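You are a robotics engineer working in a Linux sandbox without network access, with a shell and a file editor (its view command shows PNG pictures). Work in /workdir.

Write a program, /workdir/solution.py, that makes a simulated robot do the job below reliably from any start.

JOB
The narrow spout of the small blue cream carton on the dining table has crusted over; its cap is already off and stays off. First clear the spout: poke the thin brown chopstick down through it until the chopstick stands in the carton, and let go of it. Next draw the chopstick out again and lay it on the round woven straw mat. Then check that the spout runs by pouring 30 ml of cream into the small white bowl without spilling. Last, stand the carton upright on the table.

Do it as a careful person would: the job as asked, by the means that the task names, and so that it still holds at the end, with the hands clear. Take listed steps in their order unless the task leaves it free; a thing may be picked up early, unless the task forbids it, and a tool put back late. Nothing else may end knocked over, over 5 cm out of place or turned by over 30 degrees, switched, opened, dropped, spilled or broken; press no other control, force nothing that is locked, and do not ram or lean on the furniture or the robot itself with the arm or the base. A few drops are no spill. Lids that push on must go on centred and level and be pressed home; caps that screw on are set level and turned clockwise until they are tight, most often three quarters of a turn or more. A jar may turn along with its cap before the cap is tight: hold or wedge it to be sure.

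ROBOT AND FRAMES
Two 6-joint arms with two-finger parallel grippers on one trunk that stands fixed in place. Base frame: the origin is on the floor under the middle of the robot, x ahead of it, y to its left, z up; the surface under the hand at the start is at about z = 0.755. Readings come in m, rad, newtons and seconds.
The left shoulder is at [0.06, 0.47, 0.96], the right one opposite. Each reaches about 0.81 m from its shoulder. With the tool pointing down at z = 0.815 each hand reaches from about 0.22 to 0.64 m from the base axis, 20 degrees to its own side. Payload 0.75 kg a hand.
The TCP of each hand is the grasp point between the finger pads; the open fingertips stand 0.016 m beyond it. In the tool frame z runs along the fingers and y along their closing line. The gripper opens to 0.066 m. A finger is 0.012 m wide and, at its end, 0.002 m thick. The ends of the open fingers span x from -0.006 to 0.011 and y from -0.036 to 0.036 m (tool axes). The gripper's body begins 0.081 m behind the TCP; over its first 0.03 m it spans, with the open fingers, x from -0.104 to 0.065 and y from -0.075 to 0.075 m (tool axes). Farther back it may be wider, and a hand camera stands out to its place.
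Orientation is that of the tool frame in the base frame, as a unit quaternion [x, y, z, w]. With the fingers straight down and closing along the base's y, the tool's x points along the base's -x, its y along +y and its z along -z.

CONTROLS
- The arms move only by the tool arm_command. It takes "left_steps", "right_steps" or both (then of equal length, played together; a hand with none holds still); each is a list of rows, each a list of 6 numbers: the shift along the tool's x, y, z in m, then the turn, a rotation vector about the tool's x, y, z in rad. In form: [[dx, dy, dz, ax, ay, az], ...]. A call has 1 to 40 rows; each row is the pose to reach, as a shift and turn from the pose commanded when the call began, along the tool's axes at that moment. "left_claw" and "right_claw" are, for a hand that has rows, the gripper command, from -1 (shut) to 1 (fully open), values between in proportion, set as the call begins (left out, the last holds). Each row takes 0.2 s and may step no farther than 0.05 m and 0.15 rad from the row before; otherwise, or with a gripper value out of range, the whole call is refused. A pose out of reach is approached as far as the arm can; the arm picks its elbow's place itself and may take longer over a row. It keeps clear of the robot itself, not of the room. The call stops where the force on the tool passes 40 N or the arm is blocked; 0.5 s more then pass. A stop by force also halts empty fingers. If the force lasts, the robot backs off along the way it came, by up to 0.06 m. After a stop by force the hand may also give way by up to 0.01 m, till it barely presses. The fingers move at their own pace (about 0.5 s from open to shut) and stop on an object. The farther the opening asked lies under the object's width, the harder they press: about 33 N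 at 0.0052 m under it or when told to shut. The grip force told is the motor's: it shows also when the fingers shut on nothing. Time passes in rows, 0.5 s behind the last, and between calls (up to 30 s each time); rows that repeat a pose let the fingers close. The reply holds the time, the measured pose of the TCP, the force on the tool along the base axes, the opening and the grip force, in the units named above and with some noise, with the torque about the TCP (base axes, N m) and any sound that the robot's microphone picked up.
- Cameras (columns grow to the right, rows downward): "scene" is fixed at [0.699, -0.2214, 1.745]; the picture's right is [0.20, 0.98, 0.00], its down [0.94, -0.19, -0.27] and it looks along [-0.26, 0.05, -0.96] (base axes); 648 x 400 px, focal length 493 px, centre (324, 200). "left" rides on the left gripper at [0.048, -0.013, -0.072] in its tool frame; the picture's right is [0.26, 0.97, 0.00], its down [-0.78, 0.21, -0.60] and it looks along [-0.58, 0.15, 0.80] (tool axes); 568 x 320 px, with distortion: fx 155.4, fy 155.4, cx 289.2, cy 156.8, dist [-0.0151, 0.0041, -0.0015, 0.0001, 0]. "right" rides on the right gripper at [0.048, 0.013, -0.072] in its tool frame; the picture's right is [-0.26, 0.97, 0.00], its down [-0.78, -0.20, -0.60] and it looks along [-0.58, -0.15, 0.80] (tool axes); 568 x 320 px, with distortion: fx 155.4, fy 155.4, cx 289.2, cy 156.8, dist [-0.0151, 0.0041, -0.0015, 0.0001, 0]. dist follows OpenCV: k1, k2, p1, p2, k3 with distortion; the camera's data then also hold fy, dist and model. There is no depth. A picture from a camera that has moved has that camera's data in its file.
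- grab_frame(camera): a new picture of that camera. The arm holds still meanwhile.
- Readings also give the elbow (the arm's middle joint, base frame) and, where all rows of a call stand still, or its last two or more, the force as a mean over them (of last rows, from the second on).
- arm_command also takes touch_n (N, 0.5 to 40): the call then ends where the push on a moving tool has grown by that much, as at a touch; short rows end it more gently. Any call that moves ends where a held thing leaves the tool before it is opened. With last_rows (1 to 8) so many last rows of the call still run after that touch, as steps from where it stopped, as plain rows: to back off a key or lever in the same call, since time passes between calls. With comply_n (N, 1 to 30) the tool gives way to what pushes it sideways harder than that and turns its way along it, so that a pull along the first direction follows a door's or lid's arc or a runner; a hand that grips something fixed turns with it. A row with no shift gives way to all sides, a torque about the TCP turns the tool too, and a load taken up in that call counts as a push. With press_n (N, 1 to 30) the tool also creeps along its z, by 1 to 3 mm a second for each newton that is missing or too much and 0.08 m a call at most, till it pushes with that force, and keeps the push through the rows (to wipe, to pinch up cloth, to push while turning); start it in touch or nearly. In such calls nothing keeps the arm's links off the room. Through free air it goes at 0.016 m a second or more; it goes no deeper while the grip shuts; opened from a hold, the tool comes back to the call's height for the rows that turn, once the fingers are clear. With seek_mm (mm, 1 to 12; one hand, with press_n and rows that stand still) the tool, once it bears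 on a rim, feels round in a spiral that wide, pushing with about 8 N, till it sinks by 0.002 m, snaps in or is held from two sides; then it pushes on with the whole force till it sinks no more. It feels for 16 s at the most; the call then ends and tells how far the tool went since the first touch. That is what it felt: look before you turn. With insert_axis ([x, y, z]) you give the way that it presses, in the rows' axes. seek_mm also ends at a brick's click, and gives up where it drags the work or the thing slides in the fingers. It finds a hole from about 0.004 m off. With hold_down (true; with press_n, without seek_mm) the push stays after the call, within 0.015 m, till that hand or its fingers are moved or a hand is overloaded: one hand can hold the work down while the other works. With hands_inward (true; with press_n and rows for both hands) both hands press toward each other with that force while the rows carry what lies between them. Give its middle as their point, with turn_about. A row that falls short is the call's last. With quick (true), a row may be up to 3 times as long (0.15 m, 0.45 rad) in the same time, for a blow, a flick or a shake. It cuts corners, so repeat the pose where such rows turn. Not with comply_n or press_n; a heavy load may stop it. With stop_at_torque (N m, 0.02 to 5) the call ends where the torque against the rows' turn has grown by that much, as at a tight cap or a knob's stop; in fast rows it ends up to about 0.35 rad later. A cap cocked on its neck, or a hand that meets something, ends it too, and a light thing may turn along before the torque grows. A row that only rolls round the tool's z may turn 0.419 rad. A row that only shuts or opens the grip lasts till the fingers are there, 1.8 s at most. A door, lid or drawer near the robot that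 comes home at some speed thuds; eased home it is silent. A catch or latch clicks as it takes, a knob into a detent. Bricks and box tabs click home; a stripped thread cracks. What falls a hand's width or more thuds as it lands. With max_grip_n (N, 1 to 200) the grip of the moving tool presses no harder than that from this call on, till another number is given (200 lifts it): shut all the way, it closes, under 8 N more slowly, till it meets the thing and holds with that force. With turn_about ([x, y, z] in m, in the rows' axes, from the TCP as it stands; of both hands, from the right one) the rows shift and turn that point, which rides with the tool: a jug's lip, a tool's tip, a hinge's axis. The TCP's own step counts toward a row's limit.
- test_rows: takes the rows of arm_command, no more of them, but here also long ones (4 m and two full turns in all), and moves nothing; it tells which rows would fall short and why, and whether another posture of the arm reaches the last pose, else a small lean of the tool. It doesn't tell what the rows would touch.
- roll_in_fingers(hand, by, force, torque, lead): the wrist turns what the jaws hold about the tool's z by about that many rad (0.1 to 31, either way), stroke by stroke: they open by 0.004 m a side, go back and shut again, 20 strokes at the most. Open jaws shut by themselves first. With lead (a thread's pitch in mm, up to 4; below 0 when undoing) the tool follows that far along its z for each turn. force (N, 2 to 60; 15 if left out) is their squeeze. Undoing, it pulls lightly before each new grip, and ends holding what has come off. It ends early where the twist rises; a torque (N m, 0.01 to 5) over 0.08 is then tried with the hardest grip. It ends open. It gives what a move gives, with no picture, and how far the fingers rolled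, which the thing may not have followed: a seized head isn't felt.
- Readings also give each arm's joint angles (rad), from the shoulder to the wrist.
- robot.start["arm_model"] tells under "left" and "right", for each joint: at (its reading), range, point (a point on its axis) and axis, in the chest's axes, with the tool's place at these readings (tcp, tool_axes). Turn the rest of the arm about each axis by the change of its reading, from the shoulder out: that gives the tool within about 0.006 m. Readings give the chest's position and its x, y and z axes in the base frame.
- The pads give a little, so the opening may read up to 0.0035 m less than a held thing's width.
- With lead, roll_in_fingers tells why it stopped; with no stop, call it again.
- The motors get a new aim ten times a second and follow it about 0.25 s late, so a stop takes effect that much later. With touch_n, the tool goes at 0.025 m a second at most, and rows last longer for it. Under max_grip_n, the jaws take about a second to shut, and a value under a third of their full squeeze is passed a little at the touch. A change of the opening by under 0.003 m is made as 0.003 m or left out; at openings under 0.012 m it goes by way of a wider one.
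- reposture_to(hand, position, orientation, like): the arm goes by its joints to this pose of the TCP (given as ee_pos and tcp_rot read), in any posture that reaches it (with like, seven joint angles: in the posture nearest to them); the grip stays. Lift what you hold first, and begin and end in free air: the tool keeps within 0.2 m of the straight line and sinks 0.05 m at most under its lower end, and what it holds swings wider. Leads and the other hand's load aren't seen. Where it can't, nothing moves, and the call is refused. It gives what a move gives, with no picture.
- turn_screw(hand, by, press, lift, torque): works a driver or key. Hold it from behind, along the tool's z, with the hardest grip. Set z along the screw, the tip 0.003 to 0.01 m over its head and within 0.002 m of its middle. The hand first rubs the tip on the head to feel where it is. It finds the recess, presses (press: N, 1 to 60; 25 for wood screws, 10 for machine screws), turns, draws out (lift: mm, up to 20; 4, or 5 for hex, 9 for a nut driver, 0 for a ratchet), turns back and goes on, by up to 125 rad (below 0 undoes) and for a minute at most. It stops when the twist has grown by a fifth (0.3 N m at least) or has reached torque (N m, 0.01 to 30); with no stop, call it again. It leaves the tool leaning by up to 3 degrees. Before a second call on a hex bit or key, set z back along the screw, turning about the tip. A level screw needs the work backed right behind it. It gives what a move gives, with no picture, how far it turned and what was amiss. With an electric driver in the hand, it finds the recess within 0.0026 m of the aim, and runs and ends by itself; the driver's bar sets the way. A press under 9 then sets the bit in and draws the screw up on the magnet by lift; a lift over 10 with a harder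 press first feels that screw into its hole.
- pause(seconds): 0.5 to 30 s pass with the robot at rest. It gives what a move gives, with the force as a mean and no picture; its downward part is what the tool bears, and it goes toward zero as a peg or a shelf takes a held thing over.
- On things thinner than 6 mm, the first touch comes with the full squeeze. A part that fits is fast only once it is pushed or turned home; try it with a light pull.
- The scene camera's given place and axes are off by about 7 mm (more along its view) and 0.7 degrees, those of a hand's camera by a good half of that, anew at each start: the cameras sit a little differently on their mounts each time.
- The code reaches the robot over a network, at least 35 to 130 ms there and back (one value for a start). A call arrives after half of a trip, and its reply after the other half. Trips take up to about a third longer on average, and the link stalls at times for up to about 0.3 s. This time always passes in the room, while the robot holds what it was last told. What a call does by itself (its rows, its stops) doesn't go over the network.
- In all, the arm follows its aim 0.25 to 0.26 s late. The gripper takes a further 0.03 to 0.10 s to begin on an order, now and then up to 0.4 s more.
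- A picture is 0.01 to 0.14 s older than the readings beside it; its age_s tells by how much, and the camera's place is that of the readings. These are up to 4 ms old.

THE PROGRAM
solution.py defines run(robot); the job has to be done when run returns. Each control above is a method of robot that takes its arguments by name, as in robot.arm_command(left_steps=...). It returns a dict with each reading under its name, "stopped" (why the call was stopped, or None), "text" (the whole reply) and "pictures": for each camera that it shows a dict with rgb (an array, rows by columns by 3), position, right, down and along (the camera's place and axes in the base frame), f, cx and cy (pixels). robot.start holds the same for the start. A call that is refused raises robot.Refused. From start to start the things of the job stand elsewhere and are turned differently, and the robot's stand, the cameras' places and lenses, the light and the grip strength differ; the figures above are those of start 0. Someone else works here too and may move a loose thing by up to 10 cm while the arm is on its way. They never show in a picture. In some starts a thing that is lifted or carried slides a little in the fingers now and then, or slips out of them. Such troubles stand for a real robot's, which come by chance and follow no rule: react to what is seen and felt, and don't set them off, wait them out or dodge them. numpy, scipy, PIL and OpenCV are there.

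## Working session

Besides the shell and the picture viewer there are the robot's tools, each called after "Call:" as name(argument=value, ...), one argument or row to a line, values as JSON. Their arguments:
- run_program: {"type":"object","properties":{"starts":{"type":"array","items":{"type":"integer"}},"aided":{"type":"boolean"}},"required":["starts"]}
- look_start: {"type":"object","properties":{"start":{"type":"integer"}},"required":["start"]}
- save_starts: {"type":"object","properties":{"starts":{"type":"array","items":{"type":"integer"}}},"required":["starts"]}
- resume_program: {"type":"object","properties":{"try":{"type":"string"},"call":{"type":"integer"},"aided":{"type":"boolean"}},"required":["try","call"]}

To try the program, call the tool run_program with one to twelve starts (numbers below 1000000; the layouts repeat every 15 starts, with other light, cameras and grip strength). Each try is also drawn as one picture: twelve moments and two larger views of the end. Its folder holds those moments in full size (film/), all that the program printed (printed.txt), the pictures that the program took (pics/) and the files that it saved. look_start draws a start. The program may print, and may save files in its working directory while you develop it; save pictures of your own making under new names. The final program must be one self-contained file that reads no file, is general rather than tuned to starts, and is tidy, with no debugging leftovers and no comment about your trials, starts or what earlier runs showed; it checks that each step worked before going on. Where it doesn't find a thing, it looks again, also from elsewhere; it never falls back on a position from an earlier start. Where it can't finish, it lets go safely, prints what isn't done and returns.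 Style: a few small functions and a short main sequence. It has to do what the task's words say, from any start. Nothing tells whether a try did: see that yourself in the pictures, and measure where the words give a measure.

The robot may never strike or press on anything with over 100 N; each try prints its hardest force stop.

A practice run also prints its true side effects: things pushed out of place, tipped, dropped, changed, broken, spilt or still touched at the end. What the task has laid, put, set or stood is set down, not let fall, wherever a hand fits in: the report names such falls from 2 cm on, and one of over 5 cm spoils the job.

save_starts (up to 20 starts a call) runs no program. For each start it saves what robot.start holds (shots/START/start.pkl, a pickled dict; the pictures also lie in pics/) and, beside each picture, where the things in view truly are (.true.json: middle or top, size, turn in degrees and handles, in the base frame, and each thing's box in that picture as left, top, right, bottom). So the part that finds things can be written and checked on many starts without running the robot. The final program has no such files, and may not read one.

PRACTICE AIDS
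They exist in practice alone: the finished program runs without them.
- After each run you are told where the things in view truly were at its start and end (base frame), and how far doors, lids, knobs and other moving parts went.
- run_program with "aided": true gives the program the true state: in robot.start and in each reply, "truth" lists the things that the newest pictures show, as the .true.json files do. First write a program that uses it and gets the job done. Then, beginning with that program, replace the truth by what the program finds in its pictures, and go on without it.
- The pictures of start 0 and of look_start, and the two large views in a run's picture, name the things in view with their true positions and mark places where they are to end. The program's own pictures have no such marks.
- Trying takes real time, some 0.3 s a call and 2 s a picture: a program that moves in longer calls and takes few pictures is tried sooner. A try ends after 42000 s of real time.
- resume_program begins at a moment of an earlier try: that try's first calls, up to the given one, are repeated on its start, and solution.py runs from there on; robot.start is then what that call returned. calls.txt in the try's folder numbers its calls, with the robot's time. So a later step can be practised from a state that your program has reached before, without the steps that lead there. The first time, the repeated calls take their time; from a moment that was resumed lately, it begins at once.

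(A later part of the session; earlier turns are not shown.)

View /workdir/m.png

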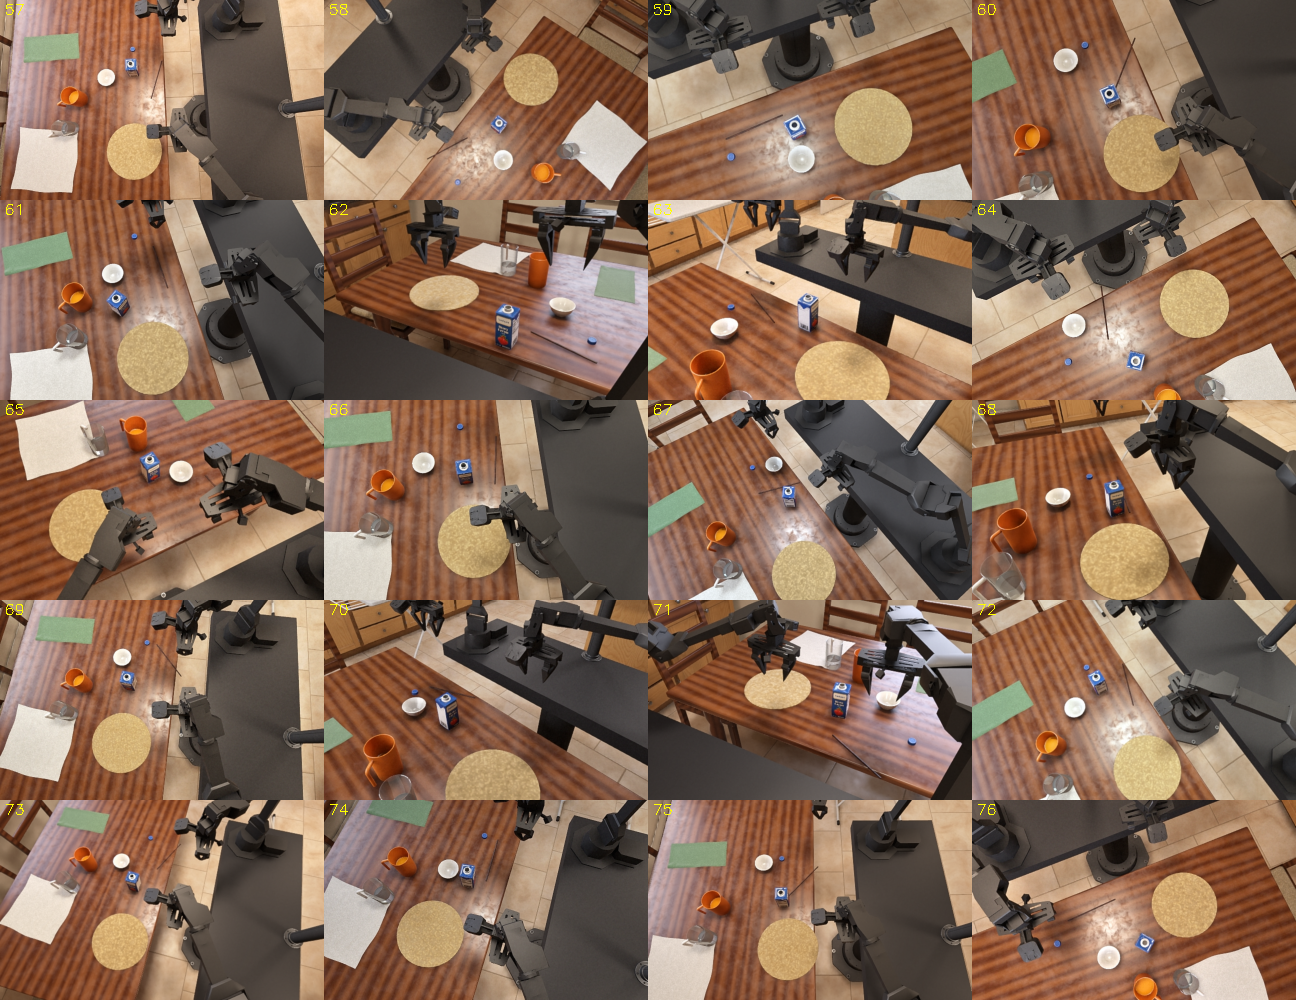

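```bash
cd /workdir; cat build.sh; wc -l src/*; cat src/a_base.py
```

```text
#!/bin/bash
# build.sh [dev|dump]
cd /workdir
case "$1" in dev) cat src/*.py dev/wrap.py;; dump) cat src/*.py dev/wrap.py; echo "_DUMP = True";; *) cat src/*.py;; esac > solution.py
python -c "import ast;ast.parse(open('/workdir/solution.py').read())"
  253 src/a_base.py
  263 src/b_vision.py
  267 src/c_cell.py
  439 src/d_job.py
 1222 total
"""Clear the carton's spout with the chopstick, lay that on the mat, pour 30 ml, stand the carton up.

The right hand does the work and the left one lends its camera. Things are found by matching their
known outlines to the edges in the pictures; the same match over a first round of pictures tells how
far the joints and cameras are off. Lengths are in m, angles in rad, poses are 4 x 4 matrices.
"""
from collections import namedtuple
from contextlib import suppress
from itertools import combinations, product

import cv2
import numpy as np
from numpy import pi, radians
from numpy.linalg import inv, norm
from scipy.ndimage import gaussian_filter1d, map_coordinates
from scipy.spatial.distance import cdist
from scipy.spatial.transform import Rotation

X, Y, Z = np.eye(3)
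TABLE = 0.755
CARTON_FLOOR, SPOUT, BOWL_RIM, MAT_TOP = 0.004, 0.133, 0.042, 0.004      # heights over the table
MAT_RADIUS, STICK_RADIUS, STICK_HALF = 0.14, 0.003, 0.11
LEAST_WIDTH = {'stick': 0.0007, 'carton': 0.045}                        # of the fingers that hold it
WANTED_ML = 30


class Failure(Exception):
    """A step of the job cannot be finished."""


# ---------------------------------------------------------------------------------------- geometry

def move(shift):
    pose = np.tile(np.eye(4), np.shape(shift)[:-1] + (1, 1))
    pose[..., :3, 3] = shift
    return pose


def twist(step):
    """The pose given by a shift and a rotation vector."""
    pose = move(step[..., :3])
    pose[..., :3, :3] = Rotation.from_rotvec(step[..., 3:]).as_matrix()
    return pose


def turn(axis, angle):
    return twist(np.multiply.outer(angle, np.r_[0.0, 0, 0, axis]))


def gap(start, end):
    """The shift and rotation vector that lead from one pose to another, in the first one's axes."""
    step = inv(start) @ end
    return np.concatenate([step[..., :3, 3], Rotation.from_matrix(step[..., :3, :3]).as_rotvec()], -1)


def aim(heading, pitch, roll=0.0):
    """Fingers toward a heading and pitched down; at roll 0 the hand's camera is underneath."""
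    return turn(Z, heading) @ turn(Y, pi / 2 + pitch) @ turn(Z, roll)


def bearing(vector):
    return np.arctan2(vector[1], vector[0])


def swing(start, end):
    """The shortest rotation that takes one direction to another."""
    return twist(np.r_[0, 0, 0, Rotation.align_vectors(end, start)[0].as_rotvec()])


def through(path, stride, angle):
    """Poses along straight lines through a path, at most a stride and an angle apart."""
    poses = []
    for start, end in zip(path, path[1:]):
        step = gap(start, end)
        count = int(max(norm(step[:3]) / stride, norm(step[3:]) / angle)) + 1
        poses.extend(start @ twist(np.outer(np.arange(1, count + 1) / count, step)))
    return np.array(poses)


def grid(*axes):
    return np.stack(np.meshgrid(*axes, indexing='ij'), -1).reshape(-1, len(axes))


def every(first, second):
    """Each of the first poses followed by each of the second."""
    return (first[:, None] @ second).reshape(-1, 4, 4)


def carried(pose, balls):
    """Balls (rows of x, y, z, radius) that ride on a pose."""
    centres = balls[:, :3] @ pose[..., :3, :3].swapaxes(-1, -2) + pose[..., None, :3, 3]
    return np.concatenate([centres, np.broadcast_to(balls[:, 3:], centres.shape[:-1] + (1,))], -1)


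def apart(first, second):
    """The least distance between two sets of balls."""
    return (cdist(first[:, :3], second[:, :3]) - first[:, 3:] - second[:, 3]).min()


# -------------------------------------------------------------------------------------------- arms

LOWEST = np.array([-3.054, -1.815, 0.2, -3.054, -1.833, -3.054])
HIGHEST = np.array([3.054, 1.222, 3.107, 3.054, 2.199, 3.054])
FRICTION = np.array([0.004, 0.034, 0.013, 0.002, 0.005, 0.004])         # each joint's dead band
UPPER_ARM, FOREARM, HAND = np.array([0.0595, 0, 0.3]), 0.3, 0.2
FULL_OPENING, HAND_CAMERA = 0.066, np.array([0.048, 0, -0.072])
UPPER_BALLS = grid([0], [0], np.linspace(0, 0.3, 7), [0.06])
FORE_BALLS = grid([0], [0], np.linspace(0, FOREARM, 9), [0.042])
HAND_BALLS = np.vstack([
    grid([-0.017, 0.017], [-0.058, -0.03, 0, 0.03, 0.058], [-0.094], [0.021]),
    grid([0], [0], [-0.125, -0.16], [0.037]), grid([0.05], [-0.013, 0.013], [-0.08], [0.018]),
    [[-0.05, 0, -0.11, 0.022], [-0.085, 0, -0.108, 0.032]]])
FINGER_BALLS = np.array([                                               # y counts outward from the pad
    [0.001, 0.001, 0.012, 0.007], [0.002, 0.002, 0.005, 0.008], [0.002, 0.003, -0.002, 0.010],
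    [0.003, 0.005, -0.011, 0.013], [0.003, 0.009, -0.023, 0.017], [0.003, 0.016, -0.038, 0.023],
    [0.003, 0.016, -0.052, 0.024], [0.003, 0.012, -0.068, 0.022]])


class Arm:
    """One arm. error holds its joints' offsets, its base's shift and its camera's shift and turn."""

    def __init__(self, robot, side, reading):
        left = side == 'left'
        self.robot, self.side, self.reading = robot, side, reading
        self.signs = np.array([-1, 1, 1, -1, 1, -1]) if left else np.ones(6)
        self.shoulder = np.add(reading['chest position'], [0.06, 0.47 if left else -0.47, 0])
        self.error = np.zeros(15)
        self.ordered, self.sense, self.anchored = self.q, np.ones(6), False

    @property
    def q(self):
        return np.delete(self.reading[self.side + '_joint angles'], 2) * self.signs

    @property
    def flip(self):
        return np.sign(self.q[4] + self.error[4])

    @property
    def opening(self):
        return self.reading[self.side + '_gripper_width']

    def links(self, q, corrected=True):
        """Poses of the upper arm, the forearm and the tool."""
        q = (q + corrected * self.error[:6]).T
        upper = move(self.shoulder + corrected * self.error[6:9]) @ turn(Z, q[0]) @ turn(Y, q[1])
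        fore = upper @ move(UPPER_ARM) @ turn(Y, q[2])
        wrist = fore @ move(FOREARM * Z) @ turn(Z, q[3]) @ turn(Y, q[4]) @ turn(Z, q[5])
        return upper, fore, wrist @ move(HAND * Z)

    def tool(self):
        return self.links(self.q)[2]

    def joints(self, poses, flip):
        """Joint angles for tool poses, with the wrist bent one way (flip = 1) or the other (-1)."""
        wrist = poses[:, :3, 3] - HAND * poses[:, :3, 2] - self.shoulder - self.error[6:9]
        upper, slant = norm(UPPER_ARM), np.arctan2(UPPER_ARM[0], UPPER_ARM[2])
        bend = np.arccos(np.clip((norm(wrist, axis=1) ** 2 - upper ** 2 - FOREARM ** 2)
                                 / (2 * upper * FOREARM), -1, 1))
        lean = (np.arctan2(norm(wrist[:, :2], axis=1), wrist[:, 2]) - slant
                - np.arctan2(FOREARM * np.sin(bend), upper + FOREARM * np.cos(bend)))
        rest = turn(Y, -lean - bend - slant) @ turn(Z, -bearing(wrist.T)) @ poses
        return np.c_[bearing(wrist.T), lean, bend + slant,
                     np.arctan2(flip * rest[:, 1, 2], flip * rest[:, 0, 2]),
                     flip * np.arccos(np.clip(rest[:, 2, 2], -1, 1)),
                     np.arctan2(flip * rest[:, 2, 1], -flip * rest[:, 2, 0])] - self.error[:6]

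    def slack(self, q):
        """How far a run of postures stays from joint limits, a straight elbow and a straight wrist."""
        true = q + self.error[:6]
        if np.abs(np.diff(q, axis=0)).max(initial=0) > 1.2:
            return -1
        return min((q - LOWEST).min(), (HIGHEST - q).min(),
                   (true[:, 2].min() - 0.45) / 3, np.abs(q[:, 4]).min() - 0.12)

    def balls(self, q, opening):
        """Balls that cover the arm without its fingers, and balls that cover the fingers."""
        upper, fore, tool = self.links(q)
        finger = FINGER_BALLS + [0, opening / 2, 0, 0]
        body = [carried(upper, UPPER_BALLS), carried(fore, FORE_BALLS), carried(tool, HAND_BALLS)]
        return np.concatenate(body, -2), carried(tool, np.vstack([finger, finger * [1, -1, 1, 1]]))

    def sweep(self, *route):
        """Postures, one for each row, on straight lines of the joints. The wrist steps over its straight
        place with the other joints at rest, so that the robot finds the same posture for each pose."""
        corners = [route[0]]
        for a, b in zip(route, route[1:]):
            if a[4] * b[4] < 0:
                straight = a + (b - a) * a[4] / (a[4] - b[4])
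                corners += [straight + np.eye(6)[4] * np.sign(a[4]) * bend for bend in (0.19, 0.064, -0.064, -0.19)]
            corners.append(b)
        postures = []
        for a, b in zip(corners, corners[1:]):
            poses = self.links(np.linspace(a, b, 11))[2]
            steps = gap(poses[:-1], poses[1:])
            effort = np.r_[norm(steps[:, :3], axis=1) / 0.045, norm(steps[:, 3:], axis=1) / 0.13, np.abs(b - a) / 2]
            postures.extend(np.linspace(a, b, int(10 * effort.max()) + 2)[1:])
        return np.array(postures)

    def anchor(self):
        """Order the present posture outright, the wrist not straight. Rows count from the ordered pose,
        and they lead over the straight wrist only if that is known exactly."""
        q = self.q
        q[4] = np.copysign(max(abs(q[4]), 0.19), q[4])
        pose = self.links(q, corrected=False)[2]
        with suppress(self.robot.Refused):
            self.reading.update(self.robot.reposture_to(
                hand=self.side, position=pose[:3, 3].tolist(), like=np.insert(q * self.signs, 2, 0).tolist(),
                orientation=Rotation.from_matrix(pose[:3, :3]).as_quat().tolist()))
            self.ordered, self.anchored = q, True

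    def play(self, postures, **options):
        """Order a run of postures, one for each row."""
        for first in range(0, len(postures), 40):
            part = np.array(postures[first:first + 40])
            rows = gap(self.links(self.ordered, corrected=False)[2], self.links(part, corrected=False)[2])
            self.reading.update(self.robot.arm_command(**{self.side + '_steps': rows.tolist()}, **options))
            self.ordered = part[-1]
            if self.reading['stopped'] or 'out of reach' in self.reading['text'] or norm(self.q - part[-1]) > 0.6:
                self.ordered, self.anchored = self.q, False
                raise Failure(f"the {self.side} arm did not arrive: {self.reading['stopped'] or 'out of reach'}")

    def follow(self, *path, pace=1.0):
        """Move the tool in straight lines, leading each joint by its dead band."""
        wanted = self.joints(through([self.tool(), *path], 0.018 * pace, 0.08 * pace), self.flip)
        if self.slack(np.vstack([self.q, wanted])) < -0.1:
            raise Failure(f'the {self.side} arm cannot follow its path')
        last, lead, postures = self.q, self.ordered - self.q, []
        for q in wanted:
            sense = np.where(np.abs(q - last) > 0.002 * pace, np.sign(q - last), self.sense)
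            lead = lead + (sense - self.sense) * FRICTION / 2
            postures.append(q + lead)
            last, self.sense = q, sense
        self.play(postures)

    def reach(self, *path, pace=1.0):
        """Follow a path and correct what the soft joints leave undone at its end."""
        self.follow(*path, pace=pace)
        for _ in range(2):
            miss = gap(self.tool(), path[-1])
            if norm(miss[:3]) > 0.0013 or norm(miss[3:]) > 0.007:
                self.follow(path[-1])

    def roll(self, goal):
        """Turn the last joint alone, gently."""
        angle = goal - self.q[5]
        sense, count = np.sign(angle), int(abs(angle) / 0.025) + 1
        angle += (sense - self.sense[5]) * FRICTION[5] / 2
        self.sense[5] = sense
        self.play(self.ordered + np.outer(np.arange(1, count + 1) * angle / count, np.eye(6)[5]))

    def grip(self, opening, newtons=200):
        claw = {self.side + '_claw': min(2 * opening / FULL_OPENING - 1, 1)}
        self.play([self.ordered] * 2, max_grip_n=newtons, **claw)
```

```bash
cd /workdir; cat src/b_vision.py
```

```text
# ------------------------------------------------------------------------------------------ vision

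# outline: points, their tangents and the normals of the two faces that meet there; colour: the mix of
# red, green and blue in which the thing stands out by about contrast; radius: that of a dark
# rod, whose contrast is taken as a log ratio so that it holds in shadows too.
Shape = namedtuple('Shape', 'outline colour contrast radius balls')


def ring(radius, height, count, first=(0, 1), second=(0, -1)):
    """A level circle between two faces whose normals are given as (outward, upward)."""
    angles = np.arange(count) * 2 * pi / count
    out = np.c_[np.cos(angles), np.sin(angles), np.zeros(count)]
    faces = [outward * out + upward * Z for outward, upward in (first, second)]
    return np.stack([radius * out + height * Z, np.cross(Z, out), *faces], 1)


def box(half):
    """The edges of a box that stands on the origin."""
    return np.array([(half * (Z + a + b + along * np.cross(a, b)), np.cross(a, b), a, b)
                     for a, b in combinations([X, -X, Y, -Y, Z, -Z], 2) if a @ b == 0
                     for along in np.linspace(-0.75, 0.75, 6)])


CARTON_HALF = np.array([0.0278, 0.0278, 0.0612])
CARTON_SKIN = np.array([(CARTON_HALF * (Z + normal + u * along + v * np.cross(normal, along)), normal)
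                        for normal, along in ((X, Z), (-X, Z), (Y, Z), (-Y, Z), (Z, X))
                        for u, v in grid(np.linspace(-0.9, 0.9, 37), np.linspace(-0.85, 0.85, 17))])
FLANGE = ring(0.0161, 0.125, 16, (-1, -0.4), (0, 1))
ALONG_STICK = np.r_[-0.165, -0.145, -0.125, np.linspace(-0.105, 0.105, 22), 0.125, 0.145, 0.165]
SHAPES = {
    'mat': Shape(ring(MAT_RADIUS, 0.003, 48), (-0.3, 1, -0.5), 25, 0, np.zeros((0, 4))),
    'bowl': Shape(ring(0.0452, BOWL_RIM, 32, second=(1, -0.3)), (-0.3, 0.5, 0.5), 50, 0,
                  np.c_[ring(0.034, 0.029, 14)[:, 0], np.full(14, 0.014)]),
    'carton': Shape(np.vstack([box(CARTON_HALF), FLANGE]), (-1, 0, 1), 45, 0,
                    np.vstack([grid([-0.015, 0.015], [-0.015, 0.015], np.linspace(0.012, 0.111, 6), [0.019]),
                               [0, 0, 0.122, 0.017]])),
    'spout': Shape(np.vstack([ring(0.0082, SPOUT, 24), FLANGE]), (-0.33, -0.33, -0.33), 40, 0, None),
    'cap': Shape(np.vstack([ring(0.0138, 0.010, 12, second=(1, 0)), ring(0.0138, 0, 12, first=(1, 0))]),
                 (-1, 0, 1), 60, 0, np.array([[0, 0, 0.002, 0.016]])),
    'stick': Shape(np.array([(along * Z, Z, X, -X) for along in ALONG_STICK]),
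                   (1, 0, -0.5), 0.28, STICK_RADIUS, grid([0], [0], ALONG_STICK[3:-3], [0.006])),
}
CAMERA_SPREAD = np.r_[[0.007] * 3, [0.01] * 3]
ARM_SPREAD = np.r_[0.016, 0.008, 0.008, 0.04, 0.03, 0.05, [0.003] * 3, CAMERA_SPREAD]
RANDOM = np.random.default_rng(0)


class View:
    """A new picture, freed of distortion, with the postures that the arms have in it."""

    def __init__(self, cell, camera):
        picture = cell.robot.grab_frame(camera=camera)['pictures'][camera]
        self.cell, self.camera = cell, camera
        self.postures = {side: (arm.q, arm.opening) for side, arm in cell.arms.items()}
        self.mount = move(picture['position'])
        self.mount[:3, :3] = Rotation.from_matrix(np.c_[picture['right'], picture['down'], picture['along']]).as_matrix()
        if camera in cell.arms:
            self.mount = inv(cell.arms[camera].links(cell.arms[camera].q, corrected=False)[2]) @ self.mount
        self.lens = np.array([[picture['f'], 0, picture['cx'] - 0.5],
                              [0, picture.get('fy', picture['f']), picture['cy'] - 0.5], [0, 0, 1]])
        rgb = np.asarray(picture['rgb'], np.float32)
        maps = cv2.initUndistortRectifyMap(self.lens, np.array(picture.get('dist', np.zeros(5)), float), None,
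                                           self.lens, rgb.shape[1::-1], cv2.CV_32FC1)
        self.rgb = cv2.remap(cv2.GaussianBlur(rgb, (0, 0), 0.6), *maps, cv2.INTER_CUBIC,
                             borderMode=cv2.BORDER_REPLICATE)

    def eye(self):
        """The camera's pose, by what is now known of its errors."""
        pose = self.mount @ twist(self.cell.errors[self.camera][-6:])
        if self.camera == 'scene':
            return pose
        return self.cell.arms[self.camera].links(self.postures[self.camera][0])[2] @ pose

    def tinted(self, name, colour=None):
        """The picture in a thing's colour mix; NaN where an arm or the carton is in the way."""
        balls = [part for side, arm in self.cell.arms.items() for part in arm.balls(*self.postures[side])]
        if name not in ('carton', 'spout') and 'carton' in self.cell.poses:
            balls.append(carried(self.cell.poses['carton'], SHAPES['carton'].balls))
        balls = carried(inv(self.eye()), np.vstack(balls))
        tangent = norm(balls[:, :3], axis=1) ** 2 - balls[:, 3] ** 2
        height, width = self.rgb.shape[:2]
        rays = grid(np.arange(0.5, width, 2), np.arange(0.5, height, 2), [1]) @ inv(self.lens).T
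        limits = balls[tangent > 1e-3, :3] / np.sqrt(tangent[tangent > 1e-3, None])
        hidden = ((np.float32(limits) @ np.float32(rays.T)).max(0) > norm(rays, axis=1)).reshape((width + 1) // 2, -1).T
        image = self.rgb @ np.float32(colour or SHAPES[name].colour)
        image[hidden.repeat(2, 0).repeat(2, 1)[:height, :width]] = np.nan
        return np.log(np.maximum(image, 0) + 10) if SHAPES[name].radius else image

    def project(self, points, eye):
        """Pixels (column, row) of points of the base frame."""
        seen = (points - eye[:3, 3]) @ eye[:3, :3] @ self.lens.T
        return np.moveaxis(seen[..., :2] / np.maximum(seen[..., 2:], 1e-3), -1, 0)

    def trace(self, shape, poses):
        """Pixels of a shape's outline at each pose, their outward normals (NaN where they are not on
        the silhouette) and the pixels that a metre spans there."""
        points, tangents, first, second = np.float32(shape.outline.transpose(1, 2, 0))
        local = np.float32(inv(self.eye()) @ poses)[:, :3]
        matrix = np.float32(self.lens) @ local
        seen, along = matrix[..., :3] @ points + matrix[..., 3:], matrix[..., :3] @ tangents
        depth = np.where(seen[:, 2] > 0.02, seen[:, 2], np.nan)
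        pixels = seen[:, :2].swapaxes(0, 1) / depth
        right, down = along[:, :2].swapaxes(0, 1) - pixels * along[:, 2]
        side = 1
        if not shape.radius:
            viewer = -np.einsum('nij,ni->nj', local[..., :3], local[..., 3])
            facing = [viewer @ face > (face * points).sum(0) for face in (first, second)]
            side = np.where(facing[0] == facing[1], np.nan, 2 * facing[0] - 1)
        return pixels, np.array([-down, right]) * side / (np.hypot(right, down) + 1e-9), self.lens[0, 0] / depth


def sample(image, pixels):
    return map_coordinates(image, np.nan_to_num(pixels[::-1], nan=-9), order=1, cval=np.nan)


def contrast(image, shape, pixels, normals, scale, span):
    """How much the picture looks like the shape's outline at these pixels, 1 being a clear edge: one
    array of that for an outline, two for the two sides of a rod."""
    def at(offset):
        return sample(image, pixels + normals * offset) / shape.contrast

    if not shape.radius:
        return np.array([at(-span) - at(span)])
    half = shape.radius * scale
    core = np.maximum(half - span, 0)
    return np.where(half > 0.8, [at(-half - span) - at(-core), at(half + span) - at(core)], np.nan)


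def votes(view, name, poses, blur):
    """For each pose and outline point: up to 0.6 for an edge within blur, under 0 for none, NaN if hidden.
    A line with unlike sides, or one that runs on beyond the ends, is not the chopstick."""
    image, found = view.tinted(name), []
    for first in range(0, len(poses), 20000):
        pixels, normals, scale = view.trace(SHAPES[name], poses[first:first + 20000])
        sides = contrast(image, SHAPES[name], pixels, normals, scale, np.maximum(blur * scale, 1.8))
        found.append(np.clip(sides.min(0) - 0.1 * np.ptp(sides, axis=0), 0, 1))
    found = np.concatenate(found)
    if name != 'stick':
        return found - 0.4
    return np.where(np.abs(ALONG_STICK) < STICK_HALF, 0.86 * found - 0.26, -5 * np.maximum(found - 0.15, 0))


def evidence(views, name, poses):
    """The sum of all votes for each of the poses."""
    return sum(np.nansum(votes(view, name, poses, 0.0015), 1) for view in views)


def beats(views, name, rival, pose):
    """Whether a rival pose gets clearly more votes than the one that was believed so far."""
    new, old = evidence(views, name, np.array([rival, pose]))
    return new > old + max(1.5, 0.1 * old)


def search(views, name, poses):
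    """The pose that gets the most votes. The worse half drops out after each view, and the best few
    are tried again with small nudges."""
    total = np.zeros(len(poses))
    for view in sorted(views, key=lambda view: view.camera != 'scene'):
        total += np.nansum(votes(view, name, poses, 0.003 if name == 'stick' else 0.005), 1)
        if len(poses) > 5000:
            keep = total >= np.median(total)
            poses, total = poses[keep], total[keep]
    if name == 'stick':
        steps = np.array([-0.013, 0, 0.013])
        poses = every(poses[np.argsort(-total)[:60]], twist(grid(steps / 10, [0], steps, [0], steps, [0])))
        total = evidence(views, name, poses)
    return poses[total.argmax()]


def support(views, name, pose):
    """How plainly a thing shows at a pose: 1 at best, under 0 if it is not there."""
    cast = np.concatenate([votes(view, name, pose[None], 0.0015)[0] for view in views])
    return np.nansum(cast) / 0.6 / (np.isfinite(cast).sum() + 6)


def slide(views, pose):
    """The chopstick's pose, shifted along its axis until it ends where it is seen to end."""
    shifts = np.arange(-0.044, 0.045, 0.002)
    poses = pose @ move(np.outer(shifts, Z))
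    total = np.convolve(evidence(views, 'stick', poses), np.ones(5), 'valid')
    return poses[2 + (total - 100 * np.abs(shifts[2:-2])).argmax()]


def likeness(first, pose, view, poses):
    """How well the carton's print, as it showed at a pose in a first view, matches a view at each of the poses."""
    def shades(view, poses):
        spots = points @ poses[:, :3, :3].swapaxes(1, 2) + poses[:, None, :3, 3]
        values = sample(np.log(np.maximum(view.rgb[..., 0], 0) + 30), view.project(spots, view.eye()))
        values = np.nan_to_num(values - np.nanmean(values, 1, keepdims=True))
        return values / norm(values, axis=1, keepdims=True)

    points, normals = CARTON_SKIN.swapaxes(0, 1)
    points = points[(((inv(pose) @ first.eye())[:3, 3] - points) * normals).sum(1) > 0]
    return shades(view, poses) @ shades(first, pose[None])[0]


def align(arm, views, names):
    """Try joint offsets at random, ever closer round the best, until the things show about where they are."""
    arm.error[:] = 0
    for share, blur in ((1.5, 0.02), (0.6, 0.014), (0.3, 0.008)):
        tried, total = RANDOM.normal(0, share * ARM_SPREAD[:6], (3000, 6)), 0
        for view, name in product(views, names):
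            eyes = arm.links(view.postures[arm.side][0] + tried)[2] @ view.mount
            total += np.nansum(votes(view, name, view.eye() @ inv(eyes) @ view.cell.poses[name], blur), 1)
        arm.error[:6] += tried[total.argmax()]


def edges(view, image, name, pose, window):
    """Outline points that have an edge within a window: the points, the edges' pixels, their weighted normals."""
    shape, steps = SHAPES[name], np.linspace(-1, 1, 41)
    pixels, normals, scale = (part[..., 0, :, None] for part in view.trace(shape, pose[None]))
    reach = np.maximum(window * scale, 3)
    tried = pixels + normals * reach * steps
    sides = contrast(image, shape, tried, normals, scale, np.maximum(reach / 12, 1.3))
    found = np.minimum(sides.mean(0), 2 * sides.min(0))
    best = gaussian_filter1d(np.nan_to_num(found), 1.5).argmax(1).clip(2, 38)
    rows = np.arange(len(best))
    good = (found[rows, best] > 0.25) & (np.abs(best - 20) < 18) & np.isfinite(
        found[rows, best - 2] + found[rows, best + 2] + found[:, 20])
    return shape.outline[good, 0], tried[:, rows, best][:, good], (normals * 6 / reach)[:, good, 0]


def fit(cell, views, spreads, windows):
    """Correct the named things' poses and cameras' errors, each by about its spread, until the outlines
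    meet the edges in the views. The edges are sought anew within each of the windows."""
    names = [name for name in spreads if name in SHAPES]
    before, images = dict(cell.poses), [[view.tinted(name) for name in names] for view in views]
    spread = np.concatenate(list(spreads.values()))
    cuts = np.cumsum([len(part) for part in spreads.values()])

    def adopt(state):
        for name, part in zip(spreads, np.split(state * spread, cuts)):
            if name in names:
                pivot = cell.right.tool() if name == cell.load else before[name]
                cell.poses[name] = pivot @ twist(part) @ inv(pivot) @ before[name]
            else:
                cell.errors[name][:] = part

    def misses(state):
        adopt(state)
        result = []
        for view, found in zip(views, matches):
            eye = view.eye()
            for name, (points, pixels, normals) in zip(names, found):
                points = points @ cell.poses[name][:3, :3].T + cell.poses[name][:3, 3]
                result.append(((view.project(points, eye) - pixels) * normals).sum(0))
        return np.concatenate(result)

    state = np.concatenate([np.zeros(6) if name in names else cell.errors[name] / spreads[name]
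                            for name in spreads])
    for window in windows:
        matches = [[edges(view, image, name, cell.poses[name], window) for name, image in zip(names, tints)]
                   for view, tints in zip(views, images)]
        miss, step, unit = misses(state), np.zeros(len(state)), np.eye(len(state))
        slopes = np.array([(misses(state + 1e-3 * nudge) - miss) / 1e-3 if free else 0 * miss
                           for nudge, free in zip(unit, spread)])
        for tolerance in (4, 2, 1, 1):
            weighted = slopes / (1 + ((miss + step @ slopes) / tolerance) ** 2)
            step = -np.linalg.solve(weighted @ slopes.T + unit, weighted @ miss + state)
        state += step
        adopt(state)
```

```bash
cd /workdir; cat src/c_cell.py
```

```text
# ------------------------------------------------------------------------------- the robot's picture

# Postures high over the table; those to look from are as unlike each other as may be.
PARK = np.array([-0.5, -0.5, 2.25, 0.9, 1.3, -1.65])
RAISED = np.array([0, -0.3, 1.5, 0, 0, 0])
LOOKOUTS = {
    'left': np.array([
        [-1.1, 0.2, 1.7, 0.4, 0.3, -1.1], [-1.0, 0.3, 1.4, 0.5, 1.1, 2.2], [-1.2, 0.6, 1.0, -2.6, -1.2, 2.2],
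        [-0.2, 0.65, 0.9, -0.9, 1.5, -1.7], [-0.4, 0.5, 1.5, 2.0, -0.9, -0.8], [-0.8, 0.6, 0.9, 2.8, -1.1, -2.6]]),
    'right': np.array([
        [-0.1, -0.2, 2.0, 0.3, 1.4, -0.9], [0.7, 0.4, 1.2, -0.2, 1.6, 0.8],
        [0.6, -0.3, 2.4, 0.8, 0.3, 1.4], [1.2, -0.3, 2.3, -0.9, 0.6, -2.3], [1.2, 0.2, 1.7, -0.8, 1.4, -1.6],
        [1.0, 0.65, 0.9, 2.4, -1.5, -1.8], [1.1, 0.6, 1.1, 2.5, -1.6, 2.8], [0.2, 0.65, 0.9, 0.7, 1.8, 2.3],
        [-0.2, -0.6, 2.6, -2.2, -0.6, 1.8], [0.1, 0.6, 1.2, -2.2, -1.6, 0.7], [-0.1, 0.5, 1.2, 0.7, 1.8, -2.6],
        [-0.2, 0.5, 1.4, 1.0, 1.5, -1.0]])}
CAMERAS = 'scene', 'left', 'right'
# How freely a fit may shift and turn a thing: along its own axes or, while it is held, the tool's.
ON_TABLE = np.array([0.02, 0.02, 0, 0, 0, 0.2])
LYING = np.array([0.005, 0.0005, 0, 0, 0.05, 0])
LEANING = np.array([0.005, 0.005, 0, 0.05, 0.05, 0])
IN_FINGERS = np.array([0.005, 0.005, 0.005, 0.03, 0.05, 0.03])
GONE, SEEN, PLAIN = -0.1, 0.15, 0.35                                    # supports: not there, found, beyond doubt
PLATE_FRONT, PLATE_TOP = 0.17, 0.82                                     # the plate that bears the arms
FAR_SIDE = grid([0.8], [-0.16, -0.08, 0], [0.78, 0.82, 0.86], [0.055])  # shunned: the jugs' part of the table

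# path: tool poses that have to be clear; later: poses after them that only have to be in reach.
Plan = namedtuple('Plan', 'cost path later q', defaults=((), None))


def table_places(name):
    """Poses that cover every way in which a thing can rest on the table."""
    if name == 'stick':
        lines = move(grid(np.arange(-0.56, 0.56, 0.004), [0], np.arange(-0.56, 0.56, 0.04)))
        level = move([0.52, -0.1, TABLE + STICK_RADIUS]) @ turn(Z, np.arange(0, pi, 0.035)) @ turn(X, pi / 2)
        poses = every(level, lines)
        return poses[(np.abs(poses[:, 0, 3] - 0.52) < 0.28) & (np.abs(poses[:, 1, 3] + 0.1) < 0.46)]
    places = move(grid(np.arange(0.26, 0.84, 0.006), np.arange(-0.56, 0.38, 0.006), [TABLE]))
    return every(places, turn(Z, np.arange(0, pi / 2, pi / 12) if name == 'carton' else [0]))


def spout_places(carton):
    """Poses that cover every way in which the chopstick can stand in the carton."""
    play, lean = [-0.005, 0, 0.005], np.arange(-0.24, 0.25, 0.02)
    return carton @ twist(grid(play, play, [SPOUT], lean, lean, [0])) @ move((CARTON_FLOOR + STICK_HALF - SPOUT) * Z)


class Cell:
    """The arms, the cameras, where the things are and what the right hand holds."""

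    def __init__(self, robot):
        self.robot, self.reading = robot, dict(robot.start)
        self.arms = {side: Arm(robot, side, self.reading) for side in ('left', 'right')}
        self.left, self.right = self.arms.values()
        self.errors = {'scene': np.zeros(6), 'left': self.left.error, 'right': self.right.error}
        self.poses = {}
        self.load = self.hold = self.origin = None      # the held thing, its pose in the tool, where it was
        self.grasp_view = None                          # the hand camera's picture of it there
        self.way_out = None                             # a tool pose that frees the right hand
        self.tilt = 0                                   # the farthest that the carton has been tipped

    def feel(self):
        """Bring the held thing's pose up to date, or notice that the fingers have lost it."""
        if self.load and self.right.opening < LEAST_WIDTH[self.load]:
            name, self.load = self.load, None
            raise Failure(f'the {name} slipped out of the fingers')
        if self.load:
            self.poses[self.load] = self.right.tool() @ self.hold

    def look(self, *cameras, wait=0.5):
        """New pictures, once the soft joints have come to rest."""
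        self.reading.update(self.robot.pause(seconds=wait))
        self.feel()
        return [View(self, camera) for camera in cameras]

    def survey(self):
        """Look from many sides, find the things and learn the errors of joints and cameras. Of the fixed
        camera's pictures those are used in which the arms hide least."""
        scenes, views = self.look('scene'), []
        self.park(self.right)
        for side, arm in self.arms.items():
            for q in [*LOOKOUTS[side], PARK * arm.signs]:
                self.travel(arm, q)
                scene, hand = self.look('scene', side)
                scenes.append(scene)
                views.append(hand)
        self.calibrate(sorted(scenes, key=lambda scene: np.isnan(scene.tinted('mat')).sum())[:3] + views)

    def calibrate(self, views):
        def agrees(camera):
            return support(sights[camera], 'mat', self.poses['mat']) > PLAIN

        cameras = {'scene': CAMERA_SPREAD, 'left': ARM_SPREAD, 'right': ARM_SPREAD}
        sights = {camera: [view for view in views if view.camera == camera] for camera in cameras}
        marks, things = ('carton', 'mat'), ('carton', 'mat', 'bowl', 'cap')
        for name in marks:
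            self.poses[name] = search(sights['scene'], name, table_places(name))
        for _ in range(4):
            for side in [side for side in self.arms if not agrees(side)]:
                align(self.arms[side], sights[side], marks)
            fit(self, views, {**cameras, **dict.fromkeys(marks, ON_TABLE)}, (0.03, 0.02, 0.012, 0.008))
            if all(map(agrees, cameras)):
                break
        else:
            raise Failure('the cameras do not agree on where the mat is')
        for name in things:
            self.poses[name] = search(views, name, table_places(name))
        fit(self, views, {**cameras, **dict.fromkeys(things, ON_TABLE)}, (0.012, 0.006, 0.004, 0.003))
        guess = search(views, 'stick', table_places('stick'))
        self.poses['stick'] = self.settle_loose('stick', views, guess)[1]

    def settle(self, name, views, guess, spread, ends=False):
        """Fit a thing from a guess on, a chopstick's ends too if asked; gives its support and its pose."""
        self.poses[name] = guess
        fit(self, views, {name: spread}, (0.008, 0.005, 0.003))
        pose = self.poses.pop(name)
        pose = slide(views, pose) if ends else pose
        return support(views, name, pose), pose

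    def settle_loose(self, name, views, guess):
        """The same for a thing at rest: on the table, on the mat or on the carton's floor."""
        if name != 'stick':
            return self.settle(name, views, guess, ON_TABLE)
        if guess[2, 2] > 0.7:
            sunk = guess @ move((TABLE + CARTON_FLOOR + STICK_HALF * guess[2, 2] - guess[2, 3]) * Z)
            return self.settle(name, views, sunk, LEANING)
        height = TABLE + STICK_RADIUS + MAT_TOP * (self.from_mat(guess[:3, 3]) < MAT_RADIUS)
        level = move([*guess[:2, 3], height]) @ turn(Z, bearing(guess[:3, 2]) + pi / 2) @ turn(X, pi / 2)
        return self.settle(name, views, level, LYING, ends=True)

    def from_mat(self, point):
        return norm(point[:2] - self.poses['mat'][:2, 3])

    def locate(self, name, views):
        """Find a loose thing where it was last seen, or near that, or anywhere; gives its support."""
        last, anywhere = self.poses[name], table_places(name)
        seen, pose = self.settle_loose(name, views, last)
        rounds = [anywhere[norm(anywhere[:, :2, 3] - last[:2, 3], axis=1) < 0.13], anywhere]
        if name == 'stick':
            rounds.insert(int(last[2, 2] < 0.7), spout_places(self.poses['carton']))
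        needed = SEEN
        for places in filter(len, rounds):
            rival = self.settle_loose(name, views, search(views, name, places))
            if rival[0] > needed and beats(views, name, rival[1], pose):
                seen, pose = rival
            if seen > PLAIN - 0.1:
                break
            needed = PLAIN
        self.poses[name] = pose if seen > SEEN else last
        return seen

    def find(self, name, lookouts=0):
        """Locate a thing in new pictures, then from at least so many lookouts, until it shows twice in one place."""
        arm = self.left if self.load else self.right
        views = self.look(*CAMERAS)
        for other in sorted({'carton', 'bowl'} - {name, self.load}):
            if support(views, other, self.poses[other]) < GONE:
                self.locate(other, views)
        for tried, q in enumerate(LOOKOUTS[arm.side]):
            last = self.poses[name]
            if self.locate(name, views) > SEEN and norm(gap(last, self.poses[name])[:3]) < 0.015 and tried >= lookouts:
                if tried:
                    self.park(arm)
                return
            with suppress(Failure):
                self.travel(arm, q)
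            scene, hand = self.look('scene', arm.side)
            views = [scene, *views[1:][-3:], hand]
        raise Failure(f'the {name} is not to be seen')

    def confirm(self, name):
        """Make sure that a thing has not been moved since it was last seen, or only a little lengthwise."""
        before = self.poses[name]
        seen = self.locate(name, self.look(*CAMERAS))
        if seen < GONE or norm(gap(before, self.poses[name])[:3] * [1, 1, 0.25]) > 0.005:
            raise Failure(f'the {name} has been moved')
        self.poses[name] = before

    def track_stick(self, views, ends=False):
        """Find the chopstick between the fingers, where it may have slid or turned; gives its support."""
        tool = self.right.tool()
        seen, pose = self.settle('stick', views, tool @ self.hold, IN_FINGERS, ends)
        pivots = twist(grid([0], [-0.003, 0, 0.003], [0.006, 0.01, 0.014], [0], np.arange(-1.7, 1.7, 0.01), [0]))
        guess = search(views, 'stick', tool @ pivots @ move(-0.01 * Z) @ self.hold)
        rival = self.settle('stick', views, guess, IN_FINGERS, ends)
        if rival[0] > max(seen + 0.1, PLAIN):
            seen, pose = rival
        if seen > SEEN:
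            self.hold = inv(tool) @ pose
        self.feel()
        return seen

    def track_carton(self):
        """Measure how far the upright carton has slid or turned between the fingers."""
        view, = self.look('right')
        hold, steps = self.hold, np.arange(-4, 5)
        for shift, angle in ((0.003, 0.05), (0.001, 0.02), (0.0004, 0.008)):
            holds = twist(grid(shift * steps, [0], shift * steps, [0], angle * np.arange(-6, 7), [0])) @ hold
            match = likeness(self.grasp_view, self.origin, view, self.right.tool() @ holds)
            hold = holds[match.argmax()]
        if match.max() > 0.55:
            self.hold = hold
        self.feel()

    def clearance(self, arm, q, touch=()):
        """The least distance, over a run of postures, between an arm with its load and anything else.
        The fingers and the load may meet what is named in touch."""
        other = self.left if arm is self.right else self.right
        body, tips = arm.balls(q, arm.opening)
        body, tips = body[:, len(UPPER_BALLS):].reshape(-1, 4), tips.reshape(-1, 4)
        things = {name: carried(pose, SHAPES[name].balls) for name, pose in self.poses.items() if name != 'mat'}
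        things['arm'] = np.vstack(other.balls(other.q, other.opening)) + [0, 0, 0, 0.03]
        if self.load and arm is self.right:
            del things[self.load]
            load = carried(arm.links(q)[2] @ self.hold, SHAPES[self.load].balls)
            tips = np.vstack([tips, load.reshape(-1, 4)])
        both = np.vstack([body, tips])
        least = [apart(body if name in touch else both, balls) for name, balls in things.items()]
        own = body if 'table' in touch else both
        plate = np.maximum(both[:, 0] - PLATE_FRONT, both[:, 2] - PLATE_TOP) - both[:, 3]
        return min(*least, plate.min(), (own[:, 2] - own[:, 3]).min() - TABLE + 0.005, max(apart(both, FAR_SIDE), 0.006))

    def choose(self, arm, plans, touch=(), flips=(1, -1)):
        """The cheapest plan that leaves the arm room, with the posture in which it begins."""
        self.feel()
        best, chosen = -np.inf, None
        for plan in sorted(plans, key=lambda plan: plan.cost):
            if 1 - plan.cost <= best:
                break
            path = through([plan.path[0], *plan.path], 0.03, 0.15)
            poses = np.vstack([path, through([path[-1], *plan.later], 0.05, 0.15)]) if len(plan.later) else path
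            for flip in flips:
                q = arm.joints(poses, flip)
                cost = plan.cost + 0.015 * np.abs(q[0] - arm.q).sum()
                ease = min(arm.slack(q) / 0.15, 1)
                if ease > 0.15 and ease - cost > best:
                    ease = min(ease, self.clearance(arm, q[:len(path)], touch) / 0.015)
                    if ease > 0 and ease - cost > best:
                        best, chosen = ease - cost, plan._replace(q=q[0])
        if chosen is None:
            raise Failure(f'the {arm.side} arm has no room for its next move')
        return chosen

    def travel(self, arm, goal):
        """Go to a posture by the joints, straight or else by way of raised or drawn back postures."""
        def room(postures):
            return self.clearance(arm, np.array(postures))

        if not arm.anchored:
            arm.anchor()
        self.feel()
        start = arm.ordered
        enough = min(0.04, room([start]) - 0.003, room([goal]) - 0.003)
        routes = [arm.sweep(start, goal)]
        for shares, (home, joints) in product(((0.3, 0.3), (0.6, 0.6), (0.3, 1), (1, 0.3), (1, 1)), (
                (RAISED, [0, 1, 1, 0, 0, 0]), (PARK, [0, 1, 1, 0, 0, 0]), (PARK, [1, 1, 1, 0, 0, 0]))):
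            detour = [q + share * (home * arm.signs - q) * joints for q, share in zip((start, goal), shares)]
            routes.append(arm.sweep(start, *detour, goal))
        route = max(routes, key=lambda route: min(room(route), enough))
        if room(route) < min(enough, 0.005):
            raise Failure(f'the {arm.side} arm finds no free way')
        arm.play(route)
        arm.sense = np.where(arm.q > goal, -1, 1)

    def park(self, arm):
        if np.abs(arm.q - PARK * arm.signs).max() > 0.15:
            self.travel(arm, PARK * arm.signs)
```

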